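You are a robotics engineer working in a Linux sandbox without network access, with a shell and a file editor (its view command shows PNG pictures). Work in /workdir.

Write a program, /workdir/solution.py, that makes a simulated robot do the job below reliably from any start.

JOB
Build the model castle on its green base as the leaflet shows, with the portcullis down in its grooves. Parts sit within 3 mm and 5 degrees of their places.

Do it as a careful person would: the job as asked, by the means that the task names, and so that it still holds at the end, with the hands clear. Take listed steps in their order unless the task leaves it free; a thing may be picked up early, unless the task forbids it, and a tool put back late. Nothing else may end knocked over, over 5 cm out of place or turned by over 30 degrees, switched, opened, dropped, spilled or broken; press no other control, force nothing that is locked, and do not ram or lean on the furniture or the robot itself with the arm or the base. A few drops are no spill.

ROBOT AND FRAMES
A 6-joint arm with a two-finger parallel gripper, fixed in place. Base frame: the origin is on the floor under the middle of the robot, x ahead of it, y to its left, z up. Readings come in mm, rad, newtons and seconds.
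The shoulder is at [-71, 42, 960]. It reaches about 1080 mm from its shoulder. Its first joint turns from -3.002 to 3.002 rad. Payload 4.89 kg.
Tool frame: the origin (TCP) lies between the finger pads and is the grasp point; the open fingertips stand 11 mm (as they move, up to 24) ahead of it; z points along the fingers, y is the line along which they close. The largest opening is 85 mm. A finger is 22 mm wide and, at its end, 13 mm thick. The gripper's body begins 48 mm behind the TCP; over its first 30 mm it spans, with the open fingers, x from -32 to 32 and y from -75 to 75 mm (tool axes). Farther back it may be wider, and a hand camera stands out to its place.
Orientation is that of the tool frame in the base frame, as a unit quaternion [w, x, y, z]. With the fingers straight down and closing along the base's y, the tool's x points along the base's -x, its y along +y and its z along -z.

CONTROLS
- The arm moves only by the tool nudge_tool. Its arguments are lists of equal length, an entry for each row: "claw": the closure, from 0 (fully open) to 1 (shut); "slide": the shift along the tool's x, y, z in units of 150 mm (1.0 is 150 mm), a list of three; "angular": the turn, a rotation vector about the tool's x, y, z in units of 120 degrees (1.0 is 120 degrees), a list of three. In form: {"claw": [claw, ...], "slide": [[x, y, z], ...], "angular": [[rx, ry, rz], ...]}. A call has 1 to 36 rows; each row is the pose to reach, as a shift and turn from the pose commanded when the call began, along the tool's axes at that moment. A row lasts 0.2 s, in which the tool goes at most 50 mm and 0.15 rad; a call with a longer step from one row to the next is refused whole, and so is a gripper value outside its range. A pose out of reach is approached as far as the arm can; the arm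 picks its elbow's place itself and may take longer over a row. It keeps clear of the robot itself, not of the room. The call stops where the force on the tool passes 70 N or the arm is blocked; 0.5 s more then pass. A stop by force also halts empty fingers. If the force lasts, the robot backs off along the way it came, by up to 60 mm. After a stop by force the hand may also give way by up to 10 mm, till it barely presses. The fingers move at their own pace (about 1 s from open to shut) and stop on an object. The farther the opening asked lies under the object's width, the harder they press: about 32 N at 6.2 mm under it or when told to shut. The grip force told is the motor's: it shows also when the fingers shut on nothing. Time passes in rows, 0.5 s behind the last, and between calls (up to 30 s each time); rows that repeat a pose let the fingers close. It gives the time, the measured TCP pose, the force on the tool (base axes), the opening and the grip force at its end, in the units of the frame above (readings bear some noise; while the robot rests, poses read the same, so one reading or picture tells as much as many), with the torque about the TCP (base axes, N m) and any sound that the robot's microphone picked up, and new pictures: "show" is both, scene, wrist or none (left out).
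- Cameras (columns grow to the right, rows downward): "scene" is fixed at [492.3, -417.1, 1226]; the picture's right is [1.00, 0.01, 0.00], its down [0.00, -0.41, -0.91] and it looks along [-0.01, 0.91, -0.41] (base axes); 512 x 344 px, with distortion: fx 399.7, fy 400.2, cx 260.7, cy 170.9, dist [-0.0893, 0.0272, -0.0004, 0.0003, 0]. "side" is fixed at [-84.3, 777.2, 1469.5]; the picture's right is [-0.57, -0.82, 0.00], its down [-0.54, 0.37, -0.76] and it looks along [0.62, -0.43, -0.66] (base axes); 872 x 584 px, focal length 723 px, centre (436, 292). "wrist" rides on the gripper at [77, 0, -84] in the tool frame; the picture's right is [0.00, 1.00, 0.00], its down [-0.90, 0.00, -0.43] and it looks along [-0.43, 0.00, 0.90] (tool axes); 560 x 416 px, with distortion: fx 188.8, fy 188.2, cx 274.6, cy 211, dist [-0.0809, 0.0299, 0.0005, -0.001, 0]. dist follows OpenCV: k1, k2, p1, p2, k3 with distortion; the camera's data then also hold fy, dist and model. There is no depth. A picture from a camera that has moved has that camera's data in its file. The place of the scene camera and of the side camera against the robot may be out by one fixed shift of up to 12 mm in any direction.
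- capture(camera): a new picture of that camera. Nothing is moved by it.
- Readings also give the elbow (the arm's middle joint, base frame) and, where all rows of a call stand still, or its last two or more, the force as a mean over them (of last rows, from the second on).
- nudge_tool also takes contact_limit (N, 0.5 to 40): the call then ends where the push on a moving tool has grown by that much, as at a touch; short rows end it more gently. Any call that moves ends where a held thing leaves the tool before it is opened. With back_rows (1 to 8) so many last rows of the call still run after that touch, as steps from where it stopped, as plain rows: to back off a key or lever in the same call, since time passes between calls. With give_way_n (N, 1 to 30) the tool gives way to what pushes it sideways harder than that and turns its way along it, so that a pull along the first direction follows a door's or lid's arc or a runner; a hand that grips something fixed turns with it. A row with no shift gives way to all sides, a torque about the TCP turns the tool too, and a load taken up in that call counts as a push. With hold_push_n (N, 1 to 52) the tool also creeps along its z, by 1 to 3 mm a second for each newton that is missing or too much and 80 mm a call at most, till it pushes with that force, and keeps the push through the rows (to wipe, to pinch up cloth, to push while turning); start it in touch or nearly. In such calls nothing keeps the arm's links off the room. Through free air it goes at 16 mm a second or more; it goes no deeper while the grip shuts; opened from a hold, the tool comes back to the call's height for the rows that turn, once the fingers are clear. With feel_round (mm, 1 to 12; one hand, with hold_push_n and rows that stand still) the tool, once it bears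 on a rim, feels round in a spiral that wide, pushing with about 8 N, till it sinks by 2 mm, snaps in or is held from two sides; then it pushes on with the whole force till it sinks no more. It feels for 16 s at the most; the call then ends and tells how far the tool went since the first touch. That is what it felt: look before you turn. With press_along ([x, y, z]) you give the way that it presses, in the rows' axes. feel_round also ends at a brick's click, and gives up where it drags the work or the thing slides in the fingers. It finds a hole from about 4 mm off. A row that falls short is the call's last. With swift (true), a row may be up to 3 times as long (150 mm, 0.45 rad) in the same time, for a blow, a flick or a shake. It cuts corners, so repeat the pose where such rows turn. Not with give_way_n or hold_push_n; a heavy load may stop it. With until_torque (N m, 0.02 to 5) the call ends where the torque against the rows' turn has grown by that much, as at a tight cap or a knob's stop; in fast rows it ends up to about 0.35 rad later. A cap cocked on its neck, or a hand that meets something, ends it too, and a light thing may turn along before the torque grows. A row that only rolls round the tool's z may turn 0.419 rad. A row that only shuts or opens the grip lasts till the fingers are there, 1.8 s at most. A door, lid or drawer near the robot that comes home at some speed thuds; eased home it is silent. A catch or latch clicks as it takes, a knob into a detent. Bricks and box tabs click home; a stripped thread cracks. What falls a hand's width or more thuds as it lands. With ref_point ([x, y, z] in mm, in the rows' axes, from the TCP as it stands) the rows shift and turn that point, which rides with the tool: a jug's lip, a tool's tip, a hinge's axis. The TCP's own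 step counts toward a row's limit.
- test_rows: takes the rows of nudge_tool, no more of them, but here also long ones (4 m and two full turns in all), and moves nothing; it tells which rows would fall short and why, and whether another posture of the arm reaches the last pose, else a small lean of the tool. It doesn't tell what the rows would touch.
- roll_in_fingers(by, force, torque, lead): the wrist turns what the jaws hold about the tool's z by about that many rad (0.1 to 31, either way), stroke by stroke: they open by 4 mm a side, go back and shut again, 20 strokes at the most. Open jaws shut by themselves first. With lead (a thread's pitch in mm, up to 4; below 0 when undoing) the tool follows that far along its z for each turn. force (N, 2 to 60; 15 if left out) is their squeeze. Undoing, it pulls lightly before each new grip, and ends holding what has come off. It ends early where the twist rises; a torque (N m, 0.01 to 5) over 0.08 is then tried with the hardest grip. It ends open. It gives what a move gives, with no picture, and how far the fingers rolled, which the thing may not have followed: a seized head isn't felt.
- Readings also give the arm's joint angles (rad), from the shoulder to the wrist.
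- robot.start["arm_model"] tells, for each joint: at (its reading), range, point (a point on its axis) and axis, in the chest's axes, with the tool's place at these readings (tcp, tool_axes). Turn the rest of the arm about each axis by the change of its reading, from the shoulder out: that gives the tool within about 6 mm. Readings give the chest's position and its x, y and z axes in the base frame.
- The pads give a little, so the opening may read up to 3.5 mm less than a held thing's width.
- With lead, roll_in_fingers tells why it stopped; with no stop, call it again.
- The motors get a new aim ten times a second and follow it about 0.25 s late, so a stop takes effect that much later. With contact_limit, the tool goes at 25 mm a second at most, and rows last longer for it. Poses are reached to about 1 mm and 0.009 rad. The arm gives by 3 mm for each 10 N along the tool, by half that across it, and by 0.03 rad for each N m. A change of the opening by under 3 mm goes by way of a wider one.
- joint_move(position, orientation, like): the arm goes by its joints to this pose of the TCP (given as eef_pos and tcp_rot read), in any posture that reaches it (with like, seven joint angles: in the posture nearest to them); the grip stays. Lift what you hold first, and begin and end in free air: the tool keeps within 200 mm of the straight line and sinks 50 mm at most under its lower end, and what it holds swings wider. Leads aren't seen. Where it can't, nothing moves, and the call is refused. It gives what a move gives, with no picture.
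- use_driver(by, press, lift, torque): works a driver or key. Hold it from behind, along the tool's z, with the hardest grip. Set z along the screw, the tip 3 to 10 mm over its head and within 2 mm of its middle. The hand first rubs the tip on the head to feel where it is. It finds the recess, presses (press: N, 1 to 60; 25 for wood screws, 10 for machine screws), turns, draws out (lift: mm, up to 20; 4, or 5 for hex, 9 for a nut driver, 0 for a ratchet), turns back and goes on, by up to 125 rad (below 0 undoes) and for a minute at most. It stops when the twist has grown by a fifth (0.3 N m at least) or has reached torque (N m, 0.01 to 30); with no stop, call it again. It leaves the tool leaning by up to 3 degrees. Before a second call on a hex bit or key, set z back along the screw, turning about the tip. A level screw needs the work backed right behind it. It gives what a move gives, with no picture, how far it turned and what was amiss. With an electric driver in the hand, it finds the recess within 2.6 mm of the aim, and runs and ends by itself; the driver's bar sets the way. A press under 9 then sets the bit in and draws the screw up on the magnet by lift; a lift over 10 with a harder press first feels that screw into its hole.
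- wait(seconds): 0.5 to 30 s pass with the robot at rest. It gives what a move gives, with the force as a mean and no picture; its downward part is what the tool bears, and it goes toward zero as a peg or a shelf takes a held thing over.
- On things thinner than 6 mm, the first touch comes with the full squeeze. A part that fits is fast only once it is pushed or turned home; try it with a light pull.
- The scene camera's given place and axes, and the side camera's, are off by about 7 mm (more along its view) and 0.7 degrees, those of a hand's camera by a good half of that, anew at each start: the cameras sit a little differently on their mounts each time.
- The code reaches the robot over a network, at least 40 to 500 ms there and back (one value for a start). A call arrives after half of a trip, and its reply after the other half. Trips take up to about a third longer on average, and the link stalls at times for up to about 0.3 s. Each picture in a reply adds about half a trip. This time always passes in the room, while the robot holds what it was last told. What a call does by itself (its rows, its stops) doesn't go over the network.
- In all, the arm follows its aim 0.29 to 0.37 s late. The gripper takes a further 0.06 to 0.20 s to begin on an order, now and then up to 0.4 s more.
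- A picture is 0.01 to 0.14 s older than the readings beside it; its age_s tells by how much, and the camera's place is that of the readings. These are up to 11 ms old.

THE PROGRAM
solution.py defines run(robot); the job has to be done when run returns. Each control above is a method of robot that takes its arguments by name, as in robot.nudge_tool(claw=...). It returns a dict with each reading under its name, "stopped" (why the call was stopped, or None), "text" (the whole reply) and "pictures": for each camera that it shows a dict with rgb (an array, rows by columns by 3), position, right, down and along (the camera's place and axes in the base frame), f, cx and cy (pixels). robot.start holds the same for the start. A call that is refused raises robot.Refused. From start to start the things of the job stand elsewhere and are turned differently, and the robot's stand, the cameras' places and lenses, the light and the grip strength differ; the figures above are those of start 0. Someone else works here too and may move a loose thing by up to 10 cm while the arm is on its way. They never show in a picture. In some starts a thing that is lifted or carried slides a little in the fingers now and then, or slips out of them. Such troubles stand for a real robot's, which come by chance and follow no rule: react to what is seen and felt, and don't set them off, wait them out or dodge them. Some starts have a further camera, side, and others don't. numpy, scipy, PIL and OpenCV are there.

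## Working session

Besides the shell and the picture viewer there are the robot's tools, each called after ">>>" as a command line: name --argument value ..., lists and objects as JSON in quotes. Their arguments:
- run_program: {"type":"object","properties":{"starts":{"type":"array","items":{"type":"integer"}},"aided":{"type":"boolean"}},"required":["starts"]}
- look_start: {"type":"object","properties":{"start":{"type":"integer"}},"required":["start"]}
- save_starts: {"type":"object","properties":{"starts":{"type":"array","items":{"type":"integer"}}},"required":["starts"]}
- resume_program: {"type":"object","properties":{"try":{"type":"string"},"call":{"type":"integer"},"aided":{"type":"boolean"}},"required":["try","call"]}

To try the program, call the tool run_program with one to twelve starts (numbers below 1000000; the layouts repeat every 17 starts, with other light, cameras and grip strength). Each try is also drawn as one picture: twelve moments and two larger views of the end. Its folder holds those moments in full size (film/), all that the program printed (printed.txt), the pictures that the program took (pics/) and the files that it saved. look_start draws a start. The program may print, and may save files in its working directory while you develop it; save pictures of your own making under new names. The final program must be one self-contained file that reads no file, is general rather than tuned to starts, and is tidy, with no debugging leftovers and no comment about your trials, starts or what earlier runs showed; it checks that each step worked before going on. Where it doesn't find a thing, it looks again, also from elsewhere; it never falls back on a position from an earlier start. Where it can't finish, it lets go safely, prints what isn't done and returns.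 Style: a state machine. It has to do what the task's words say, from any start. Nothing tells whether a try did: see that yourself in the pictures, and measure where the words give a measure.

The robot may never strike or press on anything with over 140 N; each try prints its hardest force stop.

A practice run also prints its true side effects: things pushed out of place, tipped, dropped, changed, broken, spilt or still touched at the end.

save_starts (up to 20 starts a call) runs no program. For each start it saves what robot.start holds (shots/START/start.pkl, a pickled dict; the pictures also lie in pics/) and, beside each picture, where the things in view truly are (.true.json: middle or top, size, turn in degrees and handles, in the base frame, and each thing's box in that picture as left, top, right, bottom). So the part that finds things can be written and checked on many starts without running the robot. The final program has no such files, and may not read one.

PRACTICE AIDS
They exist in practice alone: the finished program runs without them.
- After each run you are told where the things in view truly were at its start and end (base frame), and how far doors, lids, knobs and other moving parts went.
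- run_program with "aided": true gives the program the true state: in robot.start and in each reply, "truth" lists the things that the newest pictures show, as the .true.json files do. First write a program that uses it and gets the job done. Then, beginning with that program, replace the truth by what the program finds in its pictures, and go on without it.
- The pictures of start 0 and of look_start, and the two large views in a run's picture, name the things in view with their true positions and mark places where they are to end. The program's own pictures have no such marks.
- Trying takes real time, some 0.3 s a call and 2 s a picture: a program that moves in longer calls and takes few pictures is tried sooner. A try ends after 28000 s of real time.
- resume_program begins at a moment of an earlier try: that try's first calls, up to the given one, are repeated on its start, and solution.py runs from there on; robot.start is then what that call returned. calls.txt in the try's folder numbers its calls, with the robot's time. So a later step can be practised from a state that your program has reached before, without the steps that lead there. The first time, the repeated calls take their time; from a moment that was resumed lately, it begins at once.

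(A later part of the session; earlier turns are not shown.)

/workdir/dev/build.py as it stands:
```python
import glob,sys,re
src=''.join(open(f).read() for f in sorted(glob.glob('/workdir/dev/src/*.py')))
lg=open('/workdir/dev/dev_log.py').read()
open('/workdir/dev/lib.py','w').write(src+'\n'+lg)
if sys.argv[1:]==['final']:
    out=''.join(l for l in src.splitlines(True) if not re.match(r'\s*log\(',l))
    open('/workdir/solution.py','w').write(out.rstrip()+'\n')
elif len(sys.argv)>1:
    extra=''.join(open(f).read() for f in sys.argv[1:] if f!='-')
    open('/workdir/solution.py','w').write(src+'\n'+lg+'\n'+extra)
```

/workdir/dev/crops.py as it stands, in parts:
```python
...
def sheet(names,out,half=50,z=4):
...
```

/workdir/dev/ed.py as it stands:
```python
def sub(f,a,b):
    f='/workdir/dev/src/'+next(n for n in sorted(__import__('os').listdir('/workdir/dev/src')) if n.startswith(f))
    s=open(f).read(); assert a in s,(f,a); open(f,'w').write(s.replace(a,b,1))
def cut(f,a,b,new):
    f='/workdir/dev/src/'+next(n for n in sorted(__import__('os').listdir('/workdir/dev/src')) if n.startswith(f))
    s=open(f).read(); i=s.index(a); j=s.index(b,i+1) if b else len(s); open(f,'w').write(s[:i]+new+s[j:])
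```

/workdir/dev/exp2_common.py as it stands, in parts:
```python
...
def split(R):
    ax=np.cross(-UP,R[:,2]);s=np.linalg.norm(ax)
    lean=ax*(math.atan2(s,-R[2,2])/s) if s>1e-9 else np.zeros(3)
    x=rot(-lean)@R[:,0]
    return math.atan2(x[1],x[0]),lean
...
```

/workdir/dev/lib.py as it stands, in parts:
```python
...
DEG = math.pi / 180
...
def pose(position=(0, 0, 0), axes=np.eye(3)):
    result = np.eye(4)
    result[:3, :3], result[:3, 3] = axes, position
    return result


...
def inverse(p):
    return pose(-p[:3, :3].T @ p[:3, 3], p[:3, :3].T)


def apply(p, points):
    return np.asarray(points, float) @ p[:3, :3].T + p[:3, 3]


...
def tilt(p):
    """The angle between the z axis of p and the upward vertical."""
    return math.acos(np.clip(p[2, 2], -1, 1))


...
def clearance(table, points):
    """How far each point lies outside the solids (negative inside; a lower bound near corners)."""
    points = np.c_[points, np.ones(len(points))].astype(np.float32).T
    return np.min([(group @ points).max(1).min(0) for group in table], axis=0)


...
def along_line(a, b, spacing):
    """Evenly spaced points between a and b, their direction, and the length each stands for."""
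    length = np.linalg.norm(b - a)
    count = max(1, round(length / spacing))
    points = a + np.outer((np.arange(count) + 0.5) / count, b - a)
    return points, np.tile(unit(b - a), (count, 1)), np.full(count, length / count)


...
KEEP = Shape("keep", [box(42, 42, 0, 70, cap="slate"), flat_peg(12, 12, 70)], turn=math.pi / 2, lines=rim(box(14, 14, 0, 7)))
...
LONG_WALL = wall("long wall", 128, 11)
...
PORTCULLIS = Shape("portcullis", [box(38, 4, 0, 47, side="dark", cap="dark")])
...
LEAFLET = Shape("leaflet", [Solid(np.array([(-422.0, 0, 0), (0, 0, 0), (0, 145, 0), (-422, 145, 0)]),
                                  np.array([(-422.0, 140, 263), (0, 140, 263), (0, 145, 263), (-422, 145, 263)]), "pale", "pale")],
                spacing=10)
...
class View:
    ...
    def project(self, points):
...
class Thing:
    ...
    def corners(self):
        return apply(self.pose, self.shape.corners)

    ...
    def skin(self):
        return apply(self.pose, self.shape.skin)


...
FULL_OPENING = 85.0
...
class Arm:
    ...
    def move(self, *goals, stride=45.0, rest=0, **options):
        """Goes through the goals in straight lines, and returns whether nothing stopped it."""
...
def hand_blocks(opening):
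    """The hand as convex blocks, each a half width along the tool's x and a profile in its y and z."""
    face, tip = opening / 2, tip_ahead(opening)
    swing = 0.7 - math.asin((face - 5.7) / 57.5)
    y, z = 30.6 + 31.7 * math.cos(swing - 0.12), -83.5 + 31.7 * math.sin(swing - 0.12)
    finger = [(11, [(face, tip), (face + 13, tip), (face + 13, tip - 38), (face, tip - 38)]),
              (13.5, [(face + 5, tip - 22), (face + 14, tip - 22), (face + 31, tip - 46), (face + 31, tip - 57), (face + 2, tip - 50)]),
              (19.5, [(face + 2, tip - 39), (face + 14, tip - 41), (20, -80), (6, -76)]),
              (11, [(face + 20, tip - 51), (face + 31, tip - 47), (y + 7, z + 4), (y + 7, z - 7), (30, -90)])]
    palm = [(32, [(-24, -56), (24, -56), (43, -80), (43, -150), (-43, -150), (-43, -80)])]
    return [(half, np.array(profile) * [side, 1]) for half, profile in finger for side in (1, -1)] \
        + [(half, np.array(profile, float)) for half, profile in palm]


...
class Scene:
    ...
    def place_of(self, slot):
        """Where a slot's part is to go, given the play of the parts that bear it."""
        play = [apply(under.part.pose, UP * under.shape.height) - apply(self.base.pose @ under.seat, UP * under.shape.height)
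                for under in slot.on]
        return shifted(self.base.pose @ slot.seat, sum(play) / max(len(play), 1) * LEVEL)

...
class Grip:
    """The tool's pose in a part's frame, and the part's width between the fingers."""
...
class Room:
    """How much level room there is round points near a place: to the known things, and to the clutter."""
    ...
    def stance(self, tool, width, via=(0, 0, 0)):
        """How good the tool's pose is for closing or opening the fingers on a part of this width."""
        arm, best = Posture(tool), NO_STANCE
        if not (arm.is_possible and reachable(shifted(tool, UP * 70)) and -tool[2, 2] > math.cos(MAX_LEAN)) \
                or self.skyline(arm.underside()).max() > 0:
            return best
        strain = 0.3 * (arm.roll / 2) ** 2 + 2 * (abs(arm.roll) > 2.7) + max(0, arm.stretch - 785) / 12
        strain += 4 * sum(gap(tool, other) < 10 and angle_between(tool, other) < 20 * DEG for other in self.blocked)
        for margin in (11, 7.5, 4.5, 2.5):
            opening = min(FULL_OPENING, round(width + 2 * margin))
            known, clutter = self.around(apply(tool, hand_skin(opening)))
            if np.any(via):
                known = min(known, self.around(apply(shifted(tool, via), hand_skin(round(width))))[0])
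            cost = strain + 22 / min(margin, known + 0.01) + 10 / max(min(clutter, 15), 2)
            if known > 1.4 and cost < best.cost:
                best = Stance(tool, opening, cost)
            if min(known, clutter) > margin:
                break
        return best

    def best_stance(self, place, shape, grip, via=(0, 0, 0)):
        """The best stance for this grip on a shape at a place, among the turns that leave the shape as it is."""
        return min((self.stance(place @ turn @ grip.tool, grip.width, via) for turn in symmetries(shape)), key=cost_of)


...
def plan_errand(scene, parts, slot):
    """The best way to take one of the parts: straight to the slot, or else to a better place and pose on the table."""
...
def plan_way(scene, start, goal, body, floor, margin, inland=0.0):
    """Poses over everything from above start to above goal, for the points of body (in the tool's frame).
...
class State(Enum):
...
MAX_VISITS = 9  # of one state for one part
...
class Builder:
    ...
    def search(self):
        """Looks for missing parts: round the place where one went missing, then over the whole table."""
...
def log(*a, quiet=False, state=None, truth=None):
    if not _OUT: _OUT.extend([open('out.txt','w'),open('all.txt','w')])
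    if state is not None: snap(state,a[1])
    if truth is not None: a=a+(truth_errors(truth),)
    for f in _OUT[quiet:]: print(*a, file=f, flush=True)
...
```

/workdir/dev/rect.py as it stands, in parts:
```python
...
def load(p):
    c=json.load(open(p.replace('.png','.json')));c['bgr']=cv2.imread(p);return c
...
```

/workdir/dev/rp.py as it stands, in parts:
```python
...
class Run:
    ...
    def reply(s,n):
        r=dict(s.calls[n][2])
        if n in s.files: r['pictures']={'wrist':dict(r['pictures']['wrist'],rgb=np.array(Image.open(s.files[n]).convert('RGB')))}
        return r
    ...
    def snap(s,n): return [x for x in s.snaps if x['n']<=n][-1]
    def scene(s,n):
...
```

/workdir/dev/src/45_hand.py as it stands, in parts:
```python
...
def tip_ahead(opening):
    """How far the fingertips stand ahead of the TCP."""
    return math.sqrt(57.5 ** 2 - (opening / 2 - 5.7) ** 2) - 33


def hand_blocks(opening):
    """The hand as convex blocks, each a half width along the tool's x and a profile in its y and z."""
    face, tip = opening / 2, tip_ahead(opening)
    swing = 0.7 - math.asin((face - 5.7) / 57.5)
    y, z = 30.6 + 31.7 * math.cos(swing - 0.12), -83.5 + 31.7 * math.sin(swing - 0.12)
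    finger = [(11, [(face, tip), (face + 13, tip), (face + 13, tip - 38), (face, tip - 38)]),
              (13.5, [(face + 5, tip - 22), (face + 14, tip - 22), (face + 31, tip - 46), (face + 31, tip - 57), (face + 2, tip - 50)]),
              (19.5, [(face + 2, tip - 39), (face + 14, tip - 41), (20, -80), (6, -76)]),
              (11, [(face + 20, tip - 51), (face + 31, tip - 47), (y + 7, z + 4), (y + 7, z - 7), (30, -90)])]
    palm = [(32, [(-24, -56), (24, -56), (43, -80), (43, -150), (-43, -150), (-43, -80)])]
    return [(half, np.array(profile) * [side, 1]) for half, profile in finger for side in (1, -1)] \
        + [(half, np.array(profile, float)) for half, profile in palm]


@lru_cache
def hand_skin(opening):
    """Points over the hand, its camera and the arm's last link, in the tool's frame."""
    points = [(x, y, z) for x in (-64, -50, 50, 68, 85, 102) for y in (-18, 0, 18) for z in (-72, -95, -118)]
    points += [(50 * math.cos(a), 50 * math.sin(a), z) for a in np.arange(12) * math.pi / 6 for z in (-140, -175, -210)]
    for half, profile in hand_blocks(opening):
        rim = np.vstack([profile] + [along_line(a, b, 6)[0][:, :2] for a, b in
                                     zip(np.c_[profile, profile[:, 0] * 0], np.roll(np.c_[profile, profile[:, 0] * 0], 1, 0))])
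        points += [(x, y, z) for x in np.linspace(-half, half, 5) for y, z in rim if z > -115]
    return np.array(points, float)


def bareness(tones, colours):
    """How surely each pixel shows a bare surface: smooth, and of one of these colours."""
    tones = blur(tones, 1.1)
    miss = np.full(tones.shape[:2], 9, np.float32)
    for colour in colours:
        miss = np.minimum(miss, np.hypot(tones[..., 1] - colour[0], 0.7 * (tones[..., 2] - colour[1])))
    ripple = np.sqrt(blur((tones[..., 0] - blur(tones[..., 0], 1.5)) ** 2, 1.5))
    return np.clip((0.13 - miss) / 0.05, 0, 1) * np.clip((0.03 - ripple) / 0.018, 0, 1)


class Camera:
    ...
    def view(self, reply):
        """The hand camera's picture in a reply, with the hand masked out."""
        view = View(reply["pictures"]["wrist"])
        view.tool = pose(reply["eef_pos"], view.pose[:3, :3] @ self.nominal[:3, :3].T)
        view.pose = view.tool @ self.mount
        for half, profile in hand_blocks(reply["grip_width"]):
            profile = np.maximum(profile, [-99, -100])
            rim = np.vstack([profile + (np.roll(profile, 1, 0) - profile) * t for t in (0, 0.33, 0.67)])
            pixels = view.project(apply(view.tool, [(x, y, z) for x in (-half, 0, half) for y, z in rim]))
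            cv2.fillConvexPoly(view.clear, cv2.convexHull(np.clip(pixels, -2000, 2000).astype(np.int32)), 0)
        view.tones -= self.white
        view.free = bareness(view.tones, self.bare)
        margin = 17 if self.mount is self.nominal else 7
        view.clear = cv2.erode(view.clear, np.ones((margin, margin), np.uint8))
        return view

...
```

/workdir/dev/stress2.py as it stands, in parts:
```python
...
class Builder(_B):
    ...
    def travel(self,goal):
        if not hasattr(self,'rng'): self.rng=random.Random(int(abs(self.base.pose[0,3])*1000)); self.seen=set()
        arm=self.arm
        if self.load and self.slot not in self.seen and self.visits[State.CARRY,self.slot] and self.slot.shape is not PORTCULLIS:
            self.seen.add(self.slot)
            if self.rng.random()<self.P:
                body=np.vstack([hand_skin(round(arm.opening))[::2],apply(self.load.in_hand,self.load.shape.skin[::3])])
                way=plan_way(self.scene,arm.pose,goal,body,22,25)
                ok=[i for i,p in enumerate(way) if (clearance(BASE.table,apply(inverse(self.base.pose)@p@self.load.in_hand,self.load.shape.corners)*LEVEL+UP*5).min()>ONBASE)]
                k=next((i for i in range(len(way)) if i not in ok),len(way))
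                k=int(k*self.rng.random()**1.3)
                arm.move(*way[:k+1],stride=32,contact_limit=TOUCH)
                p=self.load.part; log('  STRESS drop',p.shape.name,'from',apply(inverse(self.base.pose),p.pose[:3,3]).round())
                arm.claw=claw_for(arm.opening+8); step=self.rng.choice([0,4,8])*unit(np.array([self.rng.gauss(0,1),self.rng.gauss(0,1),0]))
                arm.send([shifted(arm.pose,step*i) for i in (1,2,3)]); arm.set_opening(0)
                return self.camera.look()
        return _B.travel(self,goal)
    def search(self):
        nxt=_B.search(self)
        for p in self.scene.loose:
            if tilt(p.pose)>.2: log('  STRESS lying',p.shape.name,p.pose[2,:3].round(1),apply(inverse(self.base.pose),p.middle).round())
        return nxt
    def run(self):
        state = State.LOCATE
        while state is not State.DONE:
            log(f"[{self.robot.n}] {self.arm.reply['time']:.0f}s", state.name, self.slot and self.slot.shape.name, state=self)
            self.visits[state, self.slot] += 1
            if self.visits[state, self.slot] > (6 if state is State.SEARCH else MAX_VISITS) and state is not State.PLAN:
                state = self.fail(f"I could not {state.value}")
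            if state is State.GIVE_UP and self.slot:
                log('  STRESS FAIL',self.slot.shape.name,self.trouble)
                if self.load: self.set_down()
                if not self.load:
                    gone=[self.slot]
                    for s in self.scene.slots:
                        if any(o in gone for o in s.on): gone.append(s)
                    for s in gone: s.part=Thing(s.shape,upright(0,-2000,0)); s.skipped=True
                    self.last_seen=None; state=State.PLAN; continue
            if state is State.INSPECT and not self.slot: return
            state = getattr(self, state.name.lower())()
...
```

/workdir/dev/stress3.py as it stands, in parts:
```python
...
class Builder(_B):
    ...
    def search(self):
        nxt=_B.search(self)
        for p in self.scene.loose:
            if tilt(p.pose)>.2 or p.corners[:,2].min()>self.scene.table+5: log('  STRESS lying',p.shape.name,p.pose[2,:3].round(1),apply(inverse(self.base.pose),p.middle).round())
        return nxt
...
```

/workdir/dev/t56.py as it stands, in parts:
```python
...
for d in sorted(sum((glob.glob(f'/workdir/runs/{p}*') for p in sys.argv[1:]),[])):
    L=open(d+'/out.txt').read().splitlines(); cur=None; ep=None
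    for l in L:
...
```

```bash
cd /workdir/dev; cp -r src src_019; cat ed.py; python3 - <<'E'
from ed import *
sub('45','''    y, z = 30.6 + 31.7 * math.cos(swing - 0.12), -83.5 + 31.7 * math.sin(swing - 0.12)
''','''    y, z = 30.6 + 31.7 * math.cos(swing - 0.12), -83.5 + 31.7 * math.sin(swing - 0.12)
    knuckle = tip - 27 - 0.22 * opening
''')
sub('45','''              (11, [(face + 20, tip - 51)''','''              (5, [(face + 14, knuckle), (face + 37, knuckle), (face + 37, tip - 57), (face + 14, tip - 57)]),
              (11, [(face + 20, tip - 51)''')
E
python3 build.py; cat > t62.py <<'E'
from rp import *
import re
class R2(Run):
    def __init__(s,d):
        s.dir=d; s.calls,s.snaps=pickle.load(open(d+'/calls.pkl','rb'))
def horn(op):
    half,prof=hand_blocks(op)[6]
    rimp=np.vstack([prof]+[along_line(a,b,2)[0][:,:2] for a,b in zip(np.c_[prof,prof[:,0]*0],np.roll(np.c_[prof,prof[:,0]*0],1,0))])
    return np.array([(x,s*y,z) for x in np.linspace(-half,half,5) for y,z in rimp for s in (1,-1)])
for d in sorted(glob.glob('/workdir/runs/01[56789]*')):
    try: R=R2(d)
    except Exception as e: print(d,e); continue
    out=[]
    for n,c in enumerate(R.calls):
        r=c[2]
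        if n<40 or 'tcp_rot' not in r or r['eef_pos'][2]>880: continue
        try: S=R.scene(n)
        except Exception: continue
        w,x,y,z=r['tcp_rot']; tool=pose(r['eef_pos'],Rotation.from_quat([x,y,z,w]).as_matrix())
        T=[L for L in S.things if np.linalg.norm(L.middle-tool[:3,3])<170 and L.shape is not LEAFLET and L is not S.part]
        if not T: continue
        H=horn(r['grip_width'])
        cl=[(clearance(L.shape.table,apply(inverse(L.pose)@tool,H)),L.shape.name) for L in T]; cl,nm=min(cl,key=lambda c:c[0].min())
        if cl.min()<3: out.append((cl.min(),f"{n} {R.snap(n)['state']} {S.slot and S.slot.shape.name}/{nm} {cl.min():.1f} {H[cl.argmin()].round()} op {r['grip_width']:.0f} {'STOP' if r['stopped'] else ''} F{np.linalg.norm(r['ft_force']):.0f}"))
    if out: print(d.split('/')[-1],len(out),' | '.join(o[1] for o in sorted(out)[:2]))
E
python3 t62.py
```

```text
def sub(f,a,b):
    f='/workdir/dev/src/'+next(n for n in sorted(__import__('os').listdir('/workdir/dev/src')) if n.startswith(f))
    s=open(f).read(); assert a in s,(f,a); open(f,'w').write(s.replace(a,b,1))
def cut(f,a,b,new):
    f='/workdir/dev/src/'+next(n for n in sorted(__import__('os').listdir('/workdir/dev/src')) if n.startswith(f))
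    s=open(f).read(); i=s.index(a); j=s.index(b,i+1) if b else len(s); open(f,'w').write(s[:i]+new+s[j:])
015_start11 1 308 RELEASE portcullis/keep -1.5 [-5. 44. -6.] op 14  F1
015_start12 4 309 RELEASE portcullis/keep -1.1 [-5. 44. -6.] op 14  F1 | 220 GRASP short wall/gate pier 0.9 [ -5. -54. -12.] op 36  F0
015_start13 1 302 RELEASE portcullis/keep -4.2 [  5. -47.  -7.] op 20  F1
015_start18 1 373 RELEASE portcullis/keep -3.1 [-5. 47. -7.] op 19  F1
015_start25 1 329 RELEASE portcullis/keep -2.9 [  5. -46. -14.] op 18  F1
015_start7 1 319 RELEASE portcullis/keep -0.0 [ 5. 44. -5.] op 13  F1
015_start8 1 336 RELEASE portcullis/keep -0.9 [ 5. 44. -5.] op 13  F2
016_start34 5 182 GRASP long wall/gate pier -0.6 [  0. -51. -11.] op 29  F1 | 183 GRASP long wall/gate pier 0.1 [ -2. -51. -10.] op 29  F1
016_start36 2 350 RELEASE portcullis/keep 0.4 [ 5. 44. -5.] op 13  F1 | 372 GRASP portcullis/keep 0.5 [ 5. 50. -9.] op 25 STOP F1
016_start37 1 322 RELEASE portcullis/keep -0.9 [-5. 44. -6.] op 14  F2
016_start38 1 346 RELEASE portcullis/keep -3.3 [ -5. -46.  -7.] op 19  F1
016_start39 2 308 RELEASE portcullis/keep -1.0 [ -5.  43. -16.] op 13  F0 | 305 SEAT portcullis/keep 2.9 [-5. 39. -4.] op 4  F1
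016_start40 3 351 RELEASE portcullis/keep -7.9 [  5.  50. -10.] op 26  F0 | 293 RELEASE portcullis/keep -3.8 [ 5. 46. -7.] op 19  F1
016_start43 1 347 RELEASE portcullis/keep -0.2 [-5. 43. -5.] op 13  F1
016_start44 1 354 RELEASE portcullis/keep -0.8 [ -5. -43. -16.] op 13  F0
016_start45 2 305 RELEASE portcullis/keep -0.2 [-5. 43. -5.] op 13  F0 | 73 RELEASE tall drum/keep 2.6 [ -2. -68. -27.] op 62  F0
016_start48 1 331 RELEASE portcullis/keep -0.5 [ 5. 44. -6.] op 14  F1
016_start49 1 399 RELEASE portcullis/keep -0.4 [-5. 43. -5.] op 13  F1
016_start50 1 309 RELEASE portcullis/keep -2.8 [-5. 46. -7.] op 19  F1
017_start51 5 330 GRASP long wall/gate pier -0.9 [ -2. -52. -13.] op 29  F0 | 327 GRASP long wall/gate pier -0.7 [  0. -52. -10.] op 29  F3
017_start56 1 364 RELEASE portcullis/keep -0.2 [ 5. 43. -5.] op 13  F1
017_start57 1 534 RELEASE portcullis/keep 0.3 [-5. 43. -5.] op 13  F0
017_start60 3 717 RELEASE portcullis/keep -1.8 [ -5.  44. -15.] op 14  F1 | 715 SEAT portcullis/keep 2.1 [ -5.  39. -14.] op 4  F0
017_start63 4 534 GRASP short wall/gate pier -0.8 [ -5. -48.  -9.] op 29  F0 | 532 GRASP short wall/gate pier -0.5 [  0. -52. -10.] op 29  F3
018_start100 2 355 RELEASE portcullis/keep -0.3 [ 5. 43. -5.] op 13  F1 | 352 SEAT portcullis/keep 2.5 [ 5. 39. -5.] op 4  F1
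018_start101 6 340 RELEASE portcullis/keep -0.6 [  5.  44. -16.] op 13  F1 | 276 GRASP gate pier/gate pier 1.7 [ 2. 46. -7.] op 18  F1
018_start102 5 319 RELEASE portcullis/keep -3.4 [ 5. 46. -7.] op 19  F2 | 167 GRASP long wall/gate pier -1.1 [ -2. -51.  -9.] op 28  F1
018_start103 3 317 RELEASE portcullis/keep -1.5 [  5.  44. -15.] op 14  F1 | 315 SEAT portcullis/keep 2.7 [  5.  39. -16.] op 4  F0
018_start104 1 386 RELEASE portcullis/keep -1.2 [ 5. 43. -5.] op 13  F1
018_start106 1 384 RELEASE portcullis/keep 0.1 [  5. -43. -18.] op 13  F1
018_start107 1 308 RELEASE portcullis/keep -1.1 [  5.  44. -15.] op 14  F1
018_start108 1 323 RELEASE portcullis/keep -0.2 [-5. 43. -5.] op 13  F2
018_start109 2 345 RELEASE portcullis/keep 0.0 [  5.  43. -16.] op 13  F1 | 343 SEAT portcullis/keep 2.9 [  5.  39. -16.] op 4  F1
018_start110 1 339 RELEASE portcullis/keep 0.1 [  5.  43. -16.] op 13  F0
018_start111 1 373 RELEASE portcullis/keep -1.4 [-5. 44. -6.] op 14  F2
019_start200 2 181 GRASP tall drum/gate pier 2.8 [ -5. -57. -13.] op 40  F0 | 182 LIFT tall drum/gate pier 2.8 [ -5. -57. -13.] op 40  F1
019_start206 4 310 GRASP long wall/tall drum -0.5 [  2.  62. -17.] op 51 STOP F2 | 332 GRASP long wall/tall drum -0.3 [  0.  63. -17.] op 51 STOP F1
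```

```bash
cd /workdir/dev; python3 - <<'E'
from ed import *
sub('45','(face + 37, knuckle), (face + 37, tip - 57)','(face + 36, knuckle), (face + 36, tip - 57)')
sub('65','for margin in (11, 7.5, 4.5, 2.5):','for margin in (11, 7.5, 4.5, 2):')
E
python3 build.py; cat > t63.py <<'E'
from rp import *
class R2(Run):
    def __init__(s,d):
        s.dir=d; s.calls,s.snaps=pickle.load(open(d+'/calls.pkl','rb'))
out=[]
for d in sorted(glob.glob('/workdir/runs/01[5678]*')):
    R=R2(d)
    for x in R.snaps:
        if x['state']=='SEAT' and x['slot']==10:
            S=R.scene(x['n']); pl=S.place_of(S.slot); keep=S.slots[0].part
            g=clearance(KEEP.table,apply(inverse(keep.pose)@pl,[(x,0,55) for x in (-5,5)])).min()
            room=Room(S,pl[:3,3]); st=room.best_stance(pl,PORTCULLIS,Grip(inverse(x['held']),3.6))
            out.append((round(float(g),1),st.opening,round(st.cost,1))); break
print(sorted(out))
E
python3 t63.py
```

```text
[(42.5, 8, 11.8), (42.5, 8, 11.8), (42.6, 8, 11.8), (42.7, 8, 11.8), (42.7, 8, 11.8), (42.7, 8, 11.8), (42.7, 8, 11.8), (42.8, 8, 11.8), (42.8, 8, 11.8), (42.8, 8, 11.8), (42.8, 8, 11.8), (42.8, 8, 11.8), (42.8, 8, 11.8), (42.8, 13, np.float64(15.3)), (42.9, 8, 11.7), (42.9, 8, 11.8), (42.9, 8, 11.8), (42.9, 8, 11.8), (42.9, 8, 11.8), (42.9, 8, 11.8), (42.9, 8, 11.8), (43.0, 8, 11.8), (43.0, 8, 11.8), (43.0, 8, 11.8), (43.0, 8, 11.8), (43.0, 8, 11.8), (43.1, 8, 11.8), (43.1, 8, 11.8), (43.1, 8, 11.8), (43.2, 8, 11.8), (43.2, 8, 11.8), (43.2, 8, 11.8), (43.2, 8, 11.8), (43.3, 8, 11.8), (43.3, 8, 11.8)]
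```

```bash
cd /workdir/dev; python3 - <<'E'
from ed import *
sub('65','if known > 1.4 and cost < best.cost:','if known > 1.4 and cost <= best.cost:')
E
python3 build.py; cat > t64.py <<'E'
from rp import *
import re
class R2(Run):
    def __init__(s,d):
        s.dir=d; s.calls,s.snaps=pickle.load(open(d+'/calls.pkl','rb'))
for d in sorted(glob.glob('/workdir/runs/'+sys.argv[1])):
    R=R2(d); L=open(d+'/out.txt').read().splitlines(); t0=time.time(); out=[]; tot=[]
    for i,l in enumerate(L):
        if l.startswith('[') and ' PLAN ' in l and L[i+1].startswith('  errand'):
            n=int(l[1:l.index(']')]); x=[y for y in R.snaps if y['n']==n and y['state']=='PLAN'][-1]
            R.snap=lambda n,x=x:x
            S=R.scene(n); slot=next(s for s in S.slots if not s.part)
            e=plan_errand(S,[p for p in S.loose if p.shape is slot.shape],slot)
            old=float(re.search(r'cost (\S+)',L[i+1]).group(1)); tot.append(e.cost-old)
            if abs(e.cost-old)>7 or (e.rest is not None)!=('detour' in L[i+1]) or e.cost>30: out.append(f"{n} {slot.shape.name} {old}->{e.cost:.1f} op {e.pick.opening} {'detour'*(e.rest is not None)} {'(was detour)'*('detour' in L[i+1])}")
    print(d.split('/')[-1],round(time.time()-t0),round(np.median(tot),1),' | '.join(out),flush=True)
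E
(python3 t64.py '018*' > /tmp/a.txt &  python3 t64.py '016*' > /tmp/b.txt; wait); cat /tmp/a.txt /tmp/b.txt
```

```text
Still running in the background as job /tmp/bash_jobs.1000/457d7d4dd314 (pid 2277).
```

```bash
cat /tmp/a.txt /tmp/b.txt
```

```text
018_start100 64 3.1 226 short wall 30.4->35.4 op 85.0 detour (was detour) | 327 portcullis 9.8->16.9 op 26  
018_start101 62 2.7 317 portcullis 9.9->17.4 op 26  
018_start102 60 2.6 291 portcullis 8.3->16.8 op 26  
018_start103 56 2.8 290 portcullis 9.8->16.9 op 26  
018_start104 73 3.0 313 gate pier 35.5->49.7 op 22 detour (was detour) | 363 portcullis 9.8->17.4 op 26   | 409 lintel 45.7->47.9 op 84 detour (was detour)
018_start105 35 nan 285 long wall inf->inf op 0   | 453 long wall 45.6->52.4 op 36 detour (was detour)
018_start106 65 2.8 230 short wall 41.5->46.1 op 36 detour (was detour) | 361 portcullis 9.8->17.5 op 26  
018_start107 48 2.9 281 portcullis 9.8->17.0 op 26  
018_start108 52 2.6 296 portcullis 9.8->17.2 op 26  
018_start109 51 2.5 317 portcullis 9.8->16.9 op 26  
016_start34 57 2.5 
016_start36 46 4.0 280 gate pier 35.5->49.7 op 22 detour (was detour) | 328 portcullis 9.8->17.4 op 26   | 366 portcullis 11.0->27.1 op 8   | 379 portcullis 8.1->17.6 op 26  
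016_start37 60 2.9 299 portcullis 9.8->17.5 op 26  
016_start38 61 2.8 320 portcullis 9.8->17.5 op 26  
016_start39 53 2.7 284 portcullis 9.8->17.0 op 26  
016_start40 45 5.7 269 portcullis 9.8->17.2 op 26   | 309 portcullis 12.9->27.2 op 8   | 367 portcullis 8.3->17.2 op 26   | 375 portcullis 8.3->17.2 op 26   | 383 portcullis 8.3->17.2 op 26   | 391 portcullis 8.3->17.2 op 26   | 399 portcullis 8.3->17.2 op 26   | 407 portcullis 8.3->17.2 op 26   | 415 portcullis 8.3->17.2 op 26   | 423 portcullis 8.3->17.2 op 26  
016_start43 60 2.9 
016_start44 53 2.5 330 portcullis 9.8->17.5 op 26  
016_start45 53 2.7 282 portcullis 9.7->17.3 op 26  
016_start48 51 2.7 309 portcullis 9.8->16.8 op 26  
```

```bash
cd /workdir/dev; kill -- -$(cat /tmp/bash_jobs.1000/457d7d4dd314/pid) 2>/dev/null; cp src_019/45_hand.py src/45_hand.py; python3 - <<'E'
from ed import *
cut('45','def hand_blocks','@lru_cache','''def mirrored(blocks):
    return [(half, np.array(profile, float) * [side, 1]) for half, profile in blocks for side in (1, -1)]


def outer_links(opening):
    """The links that drive the fingers, as blocks like those of hand_blocks."""
    face, tip = opening / 2, tip_ahead(opening)
    swing = 0.58 - math.asin((face - 5.7) / 57.5)
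    y, z = 37.6 + 31.7 * math.cos(swing), -83.5 + 31.7 * math.sin(swing)
    return mirrored([(11, [(face + 20, tip - 51), (face + 31, tip - 47), (y, z + 4), (y, z - 7), (30, -90)])])


def hand_blocks(opening):
    """The hand as convex blocks, each a half width along the tool's x and a profile in its y and z."""
    face, tip = opening / 2, tip_ahead(opening)
    pad = [(face, tip), (face + 13, tip), (face + 13, tip - 38), (face, tip - 38)]
    finger = [(face + 5, tip - 22), (face + 14, tip - 22), (face + 31, tip - 46), (face + 31, tip - 57), (face + 2, tip - 50)]
    inner_link = [(face + 2, tip - 39), (face + 14, tip - 41), (20, -80), (6, -76)]
    palm = np.array([(-24.0, -56), (24, -56), (43, -80), (43, -150), (-43, -150), (-43, -80)])
    return mirrored([(11, pad), (13.5, finger), (19.5, inner_link)]) + outer_links(opening) + [(32, palm)]


''')
cut('45','@lru_cache','def bareness','''@lru_cache
def hand_skin(opening):
    """Points over the hand, its camera and the arm's last link, in the tool's frame."""
    points = list(product((-64, -50, 50, 68, 85, 102), (-18, 0, 18), (-72, -95, -118)))
    points += [(50 * math.cos(a), 50 * math.sin(a), z) for a in np.arange(12) * math.pi / 6 for z in (-140, -175, -210)]
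    tip, inner, outer = tip_ahead(opening), opening / 2 + 14, opening / 2 + 36
    front = tip - 27 - 0.22 * opening
    knuckles = mirrored([(5, [(inner, front), (outer, front), (outer, tip - 57), (inner, tip - 57)])])
    for half, profile in hand_blocks(opening) + knuckles:
        outline = np.vstack([profile] + [along_line(a, b, 6)[0] for a, b in zip(profile, np.roll(profile, 1, 0))])
        points += [(x, y, z) for x in np.linspace(-half, half, 5 if half > 5 else 3) for y, z in outline if z > -115]
    return np.array(points, float)


''')
sub('45','''        for half, profile in hand_blocks(reply["grip_width"]):
            profile = np.maximum(profile, [-99, -100])
            rim = np.vstack([profile + (np.roll(profile, 1, 0) - profile) * t for t in (0, 0.33, 0.67)])
            pixels = view.project(apply(view.tool, [(x, y, z) for x in (-half, 0, half) for y, z in rim]))''','''        for half, profile in hand_blocks(reply["grip_width"]) + outer_links(FULL_OPENING):
            profile = np.maximum(profile, [-99, -100])
            outline = np.vstack([profile + (np.roll(profile, 1, 0) - profile) * t for t in (0, 0.33, 0.67)])
            pixels = view.project(apply(view.tool, [(x, y, z) for x in (-half, 0, half) for y, z in outline]))''')
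sub('65','''        strain += 4 * sum(''','''        strain += 8 * sum(''')
E
python3 build.py -; cat > t61.py <<'E'
from rp import *
R=Run('019_start206')
print(len(hand_skin(20)), outer_links(85)[0])
sheet([ (R.view(n).rgb[...,::-1]*(0.5+0.5*R.view(n).clear[...,None])).astype(np.uint8)+np.uint8([40,0,0])*np.uint8(1-R.view(n).clear[...,None]) for n in (308,315,296,288)],2)
S=R.scene(307); part=[p for p in S.loose if p.shape is LONG_WALL][0]
for i in range(4):
    e=plan_errand(S,[part],S.slot); print(e.cost,e.pick.opening,e.pick.tool[:3,3].round(),round(180-tilt(e.pick.tool)/DEG)); S.blocked.append(e.pick.tool)
E
python3 t61.py; python3 t63.py
```

```text
1450 (11, array([[ 62.5       , -39.81844276],
       [ 73.5       , -35.81844276],
       [ 69.09243574, -83.12166964],
       [ 69.09243574, -94.12166964],
       [ 30.        , -90.        ]]))
68.18241874556323 46 [658. 352. 765.] 38
76.18241874556323 46 [658. 352. 765.] 38
77.37357946774532 46 [644. 362. 771.] 0
77.54060167012236 46 [643. 362. 771.] 0
[(42.5, 8, 11.8), (42.5, 8, 11.8), (42.6, 8, 11.8), (42.7, 8, 11.8), (42.7, 8, 11.8), (42.7, 8, 11.8), (42.7, 8, 11.8), (42.8, 8, 11.8), (42.8, 8, 11.8), (42.8, 8, 11.8), (42.8, 8, 11.8), (42.8, 8, 11.8), (42.8, 8, 11.8), (42.8, 8, np.float64(15.3)), (42.9, 8, 11.7), (42.9, 8, 11.8), (42.9, 8, 11.8), (42.9, 8, 11.8), (42.9, 8, 11.8), (42.9, 8, 11.8), (42.9, 8, 11.8), (43.0, 8, 11.8), (43.0, 8, 11.8), (43.0, 8, 11.8), (43.0, 8, 11.8), (43.0, 8, 11.8), (43.1, 8, 11.8), (43.1, 8, 11.8), (43.1, 8, 11.8), (43.2, 8, 11.8), (43.2, 8, 11.8), (43.2, 8, 11.8), (43.2, 8, 11.8), (43.3, 8, 11.8), (43.3, 8, 11.8)]
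```

View /workdir/v/a.png

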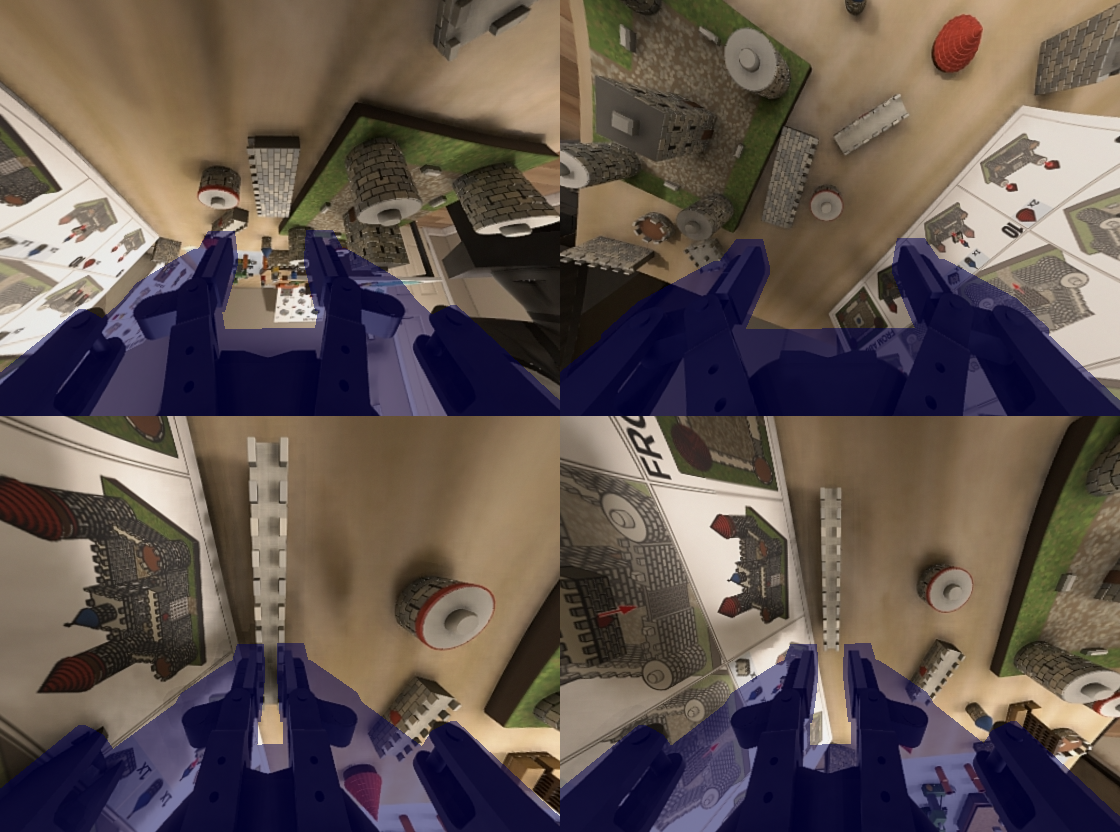

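```bash
cd /workdir/runs; for d in 01[245689]_*; do [ -f $d/out.txt ] && grep -B3 "^  dropped" $d/out.txt | awk -v d=$d '/STRESS drop/{s=1} /^\[/{st=$0} /dropped/{if(!s) print d, st, $0; s=0}'; done; echo; for d in 01[2568]_*; do echo -n "$d:$(grep -c SLID $d/out.txt) "; done; cat ../dev/st2.py
```

```text
012_start18 [85] 256s CARRY tall drum   dropped tall drum [-10.  31.  43.]
016_start48 [472] 1276s CARRY cone roof   dropped cone roof [  52. -135.   72.]
016_start49 [363] 836s LIFT portcullis   dropped portcullis [ 0.  1. 20.]
018_start100 [216] 513s CARRY short wall   dropped short wall [ 15. -18.  51.]
018_start104 [400] 892s CARRY lintel   dropped lintel [-14. -39.  83.]
018_start106 [219] 480s CARRY short wall   dropped short wall [  9. -27.  39.]
018_start110 [94] 217s CARRY tall drum   dropped tall drum [ 27. -70.  53.]
019_start201 [97] 223s CARRY tall drum   dropped tall drum [  86. -101.   48.]

012_start10:0 012_start13:1 012_start18:0 012_start19:1 012_start24:2 012_start25:5 012_start29:2 012_start3:7 012_start31:8 012_start33:3 015_start11:0 015_start12:0 015_start13:0 015_start18:1 015_start25:1 015_start31:0 015_start7:0 015_start8:0 016_start34:0 016_start36:0 016_start37:0 016_start38:3 016_start39:0 016_start40:0 016_start43:2 016_start44:4 016_start45:5 016_start48:3 016_start49:3 016_start50:0 018_start100:0 018_start101:2 018_start102:0 018_start103:0 018_start104:8 018_start105:2 018_start106:1 018_start107:0 018_start108:0 018_start109:3 018_start110:4 018_start111:0 import sys,glob,re
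for d in sorted(glob.glob(f'/workdir/runs/{sys.argv[1]}*')):
    L=open(d+'/out.txt').read().splitlines();print('==',d.split('/')[-1],L[-1]); ev=None;cur=''
    def flush():
        if ev: print('  ',ev[0],'|',' '.join(ev[1])[:330])
    for l in L:
        if l.startswith('['):
            m=l.split();cur=m[0]
            if ev and m[2] in('SEARCH','SET_DOWN','INSPECT'): ev[1].append({'SEARCH':'S','SET_DOWN':'D','INSPECT':'I'}[m[2]]+m[0][1:-1])
            continue
        w=l.split()
        if l.startswith('  STRESS drop'): flush(); ev=(cur+' '+' '.join(w[2:]),[]); nm=l.split('drop ')[1].split(' from')[0]
        elif ev and l.startswith('  STRESS lying') and nm in l:
            s='lying'+' '.join(l.split(nm)[1].split())
            if s not in ev[1]: ev[1].append(s)
        elif 'STRESS FAIL' in l:
            if ev: ev[1].append('FAIL '+' '.join(w[2:])); flush(); ev=None
            else: print('  ',cur,l)
        elif ev and w and w[0]=='placed' and nm in l: ev[1].append('OK'); flush(); ev=None
        elif ev and w and w[0] in('no','SLID','dropped'): ev[1].append(w[0])
        elif 'Traceback' in l or 'Error' in l: print('  ',l)
    flush()
```

```bash
cd /workdir/dev; python3 - <<'E'
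s=open('stress2.py').read()
a=s.index("        if self.load and self.slot not in self.seen"); b=s.index("                arm.move(*way[:k+1]")
s=s[:a]+'''        if self.load and self.slot not in self.seen and self.visits[State.CARRY,self.slot]:
            self.seen.add(self.slot)
            if self.rng.random()<(0.7 if self.slot.shape is PORTCULLIS else self.P):
                body=np.vstack([hand_skin(round(arm.opening))[::2],apply(self.load.in_hand,self.load.shape.skin[::3])])
                way=plan_way(self.scene,arm.pose,goal,body,22,25,inland=80)
                L=np.cumsum([np.linalg.norm(a[:3,3]-b[:3,3]) for a,b in zip([arm.pose]+way,way)])
                k=min(int(np.searchsorted(L,self.rng.uniform(20,175))),len(way)-1)
'''+s[b:]
s=s.replace("if tilt(p.pose)>.2: log(","if tilt(p.pose)>.2 or p.corners[:,2].min()>self.scene.table+5: log(")
s=s.replace("> (6 if state is State.SEARCH else MAX_VISITS) and state is not State.PLAN:","> (7 if state is State.SEARCH else MAX_VISITS) and state is not State.PLAN:")
open('stress4.py','w').write(s)
E
python3 build.py stress4.py
```

```text
(no output)
```

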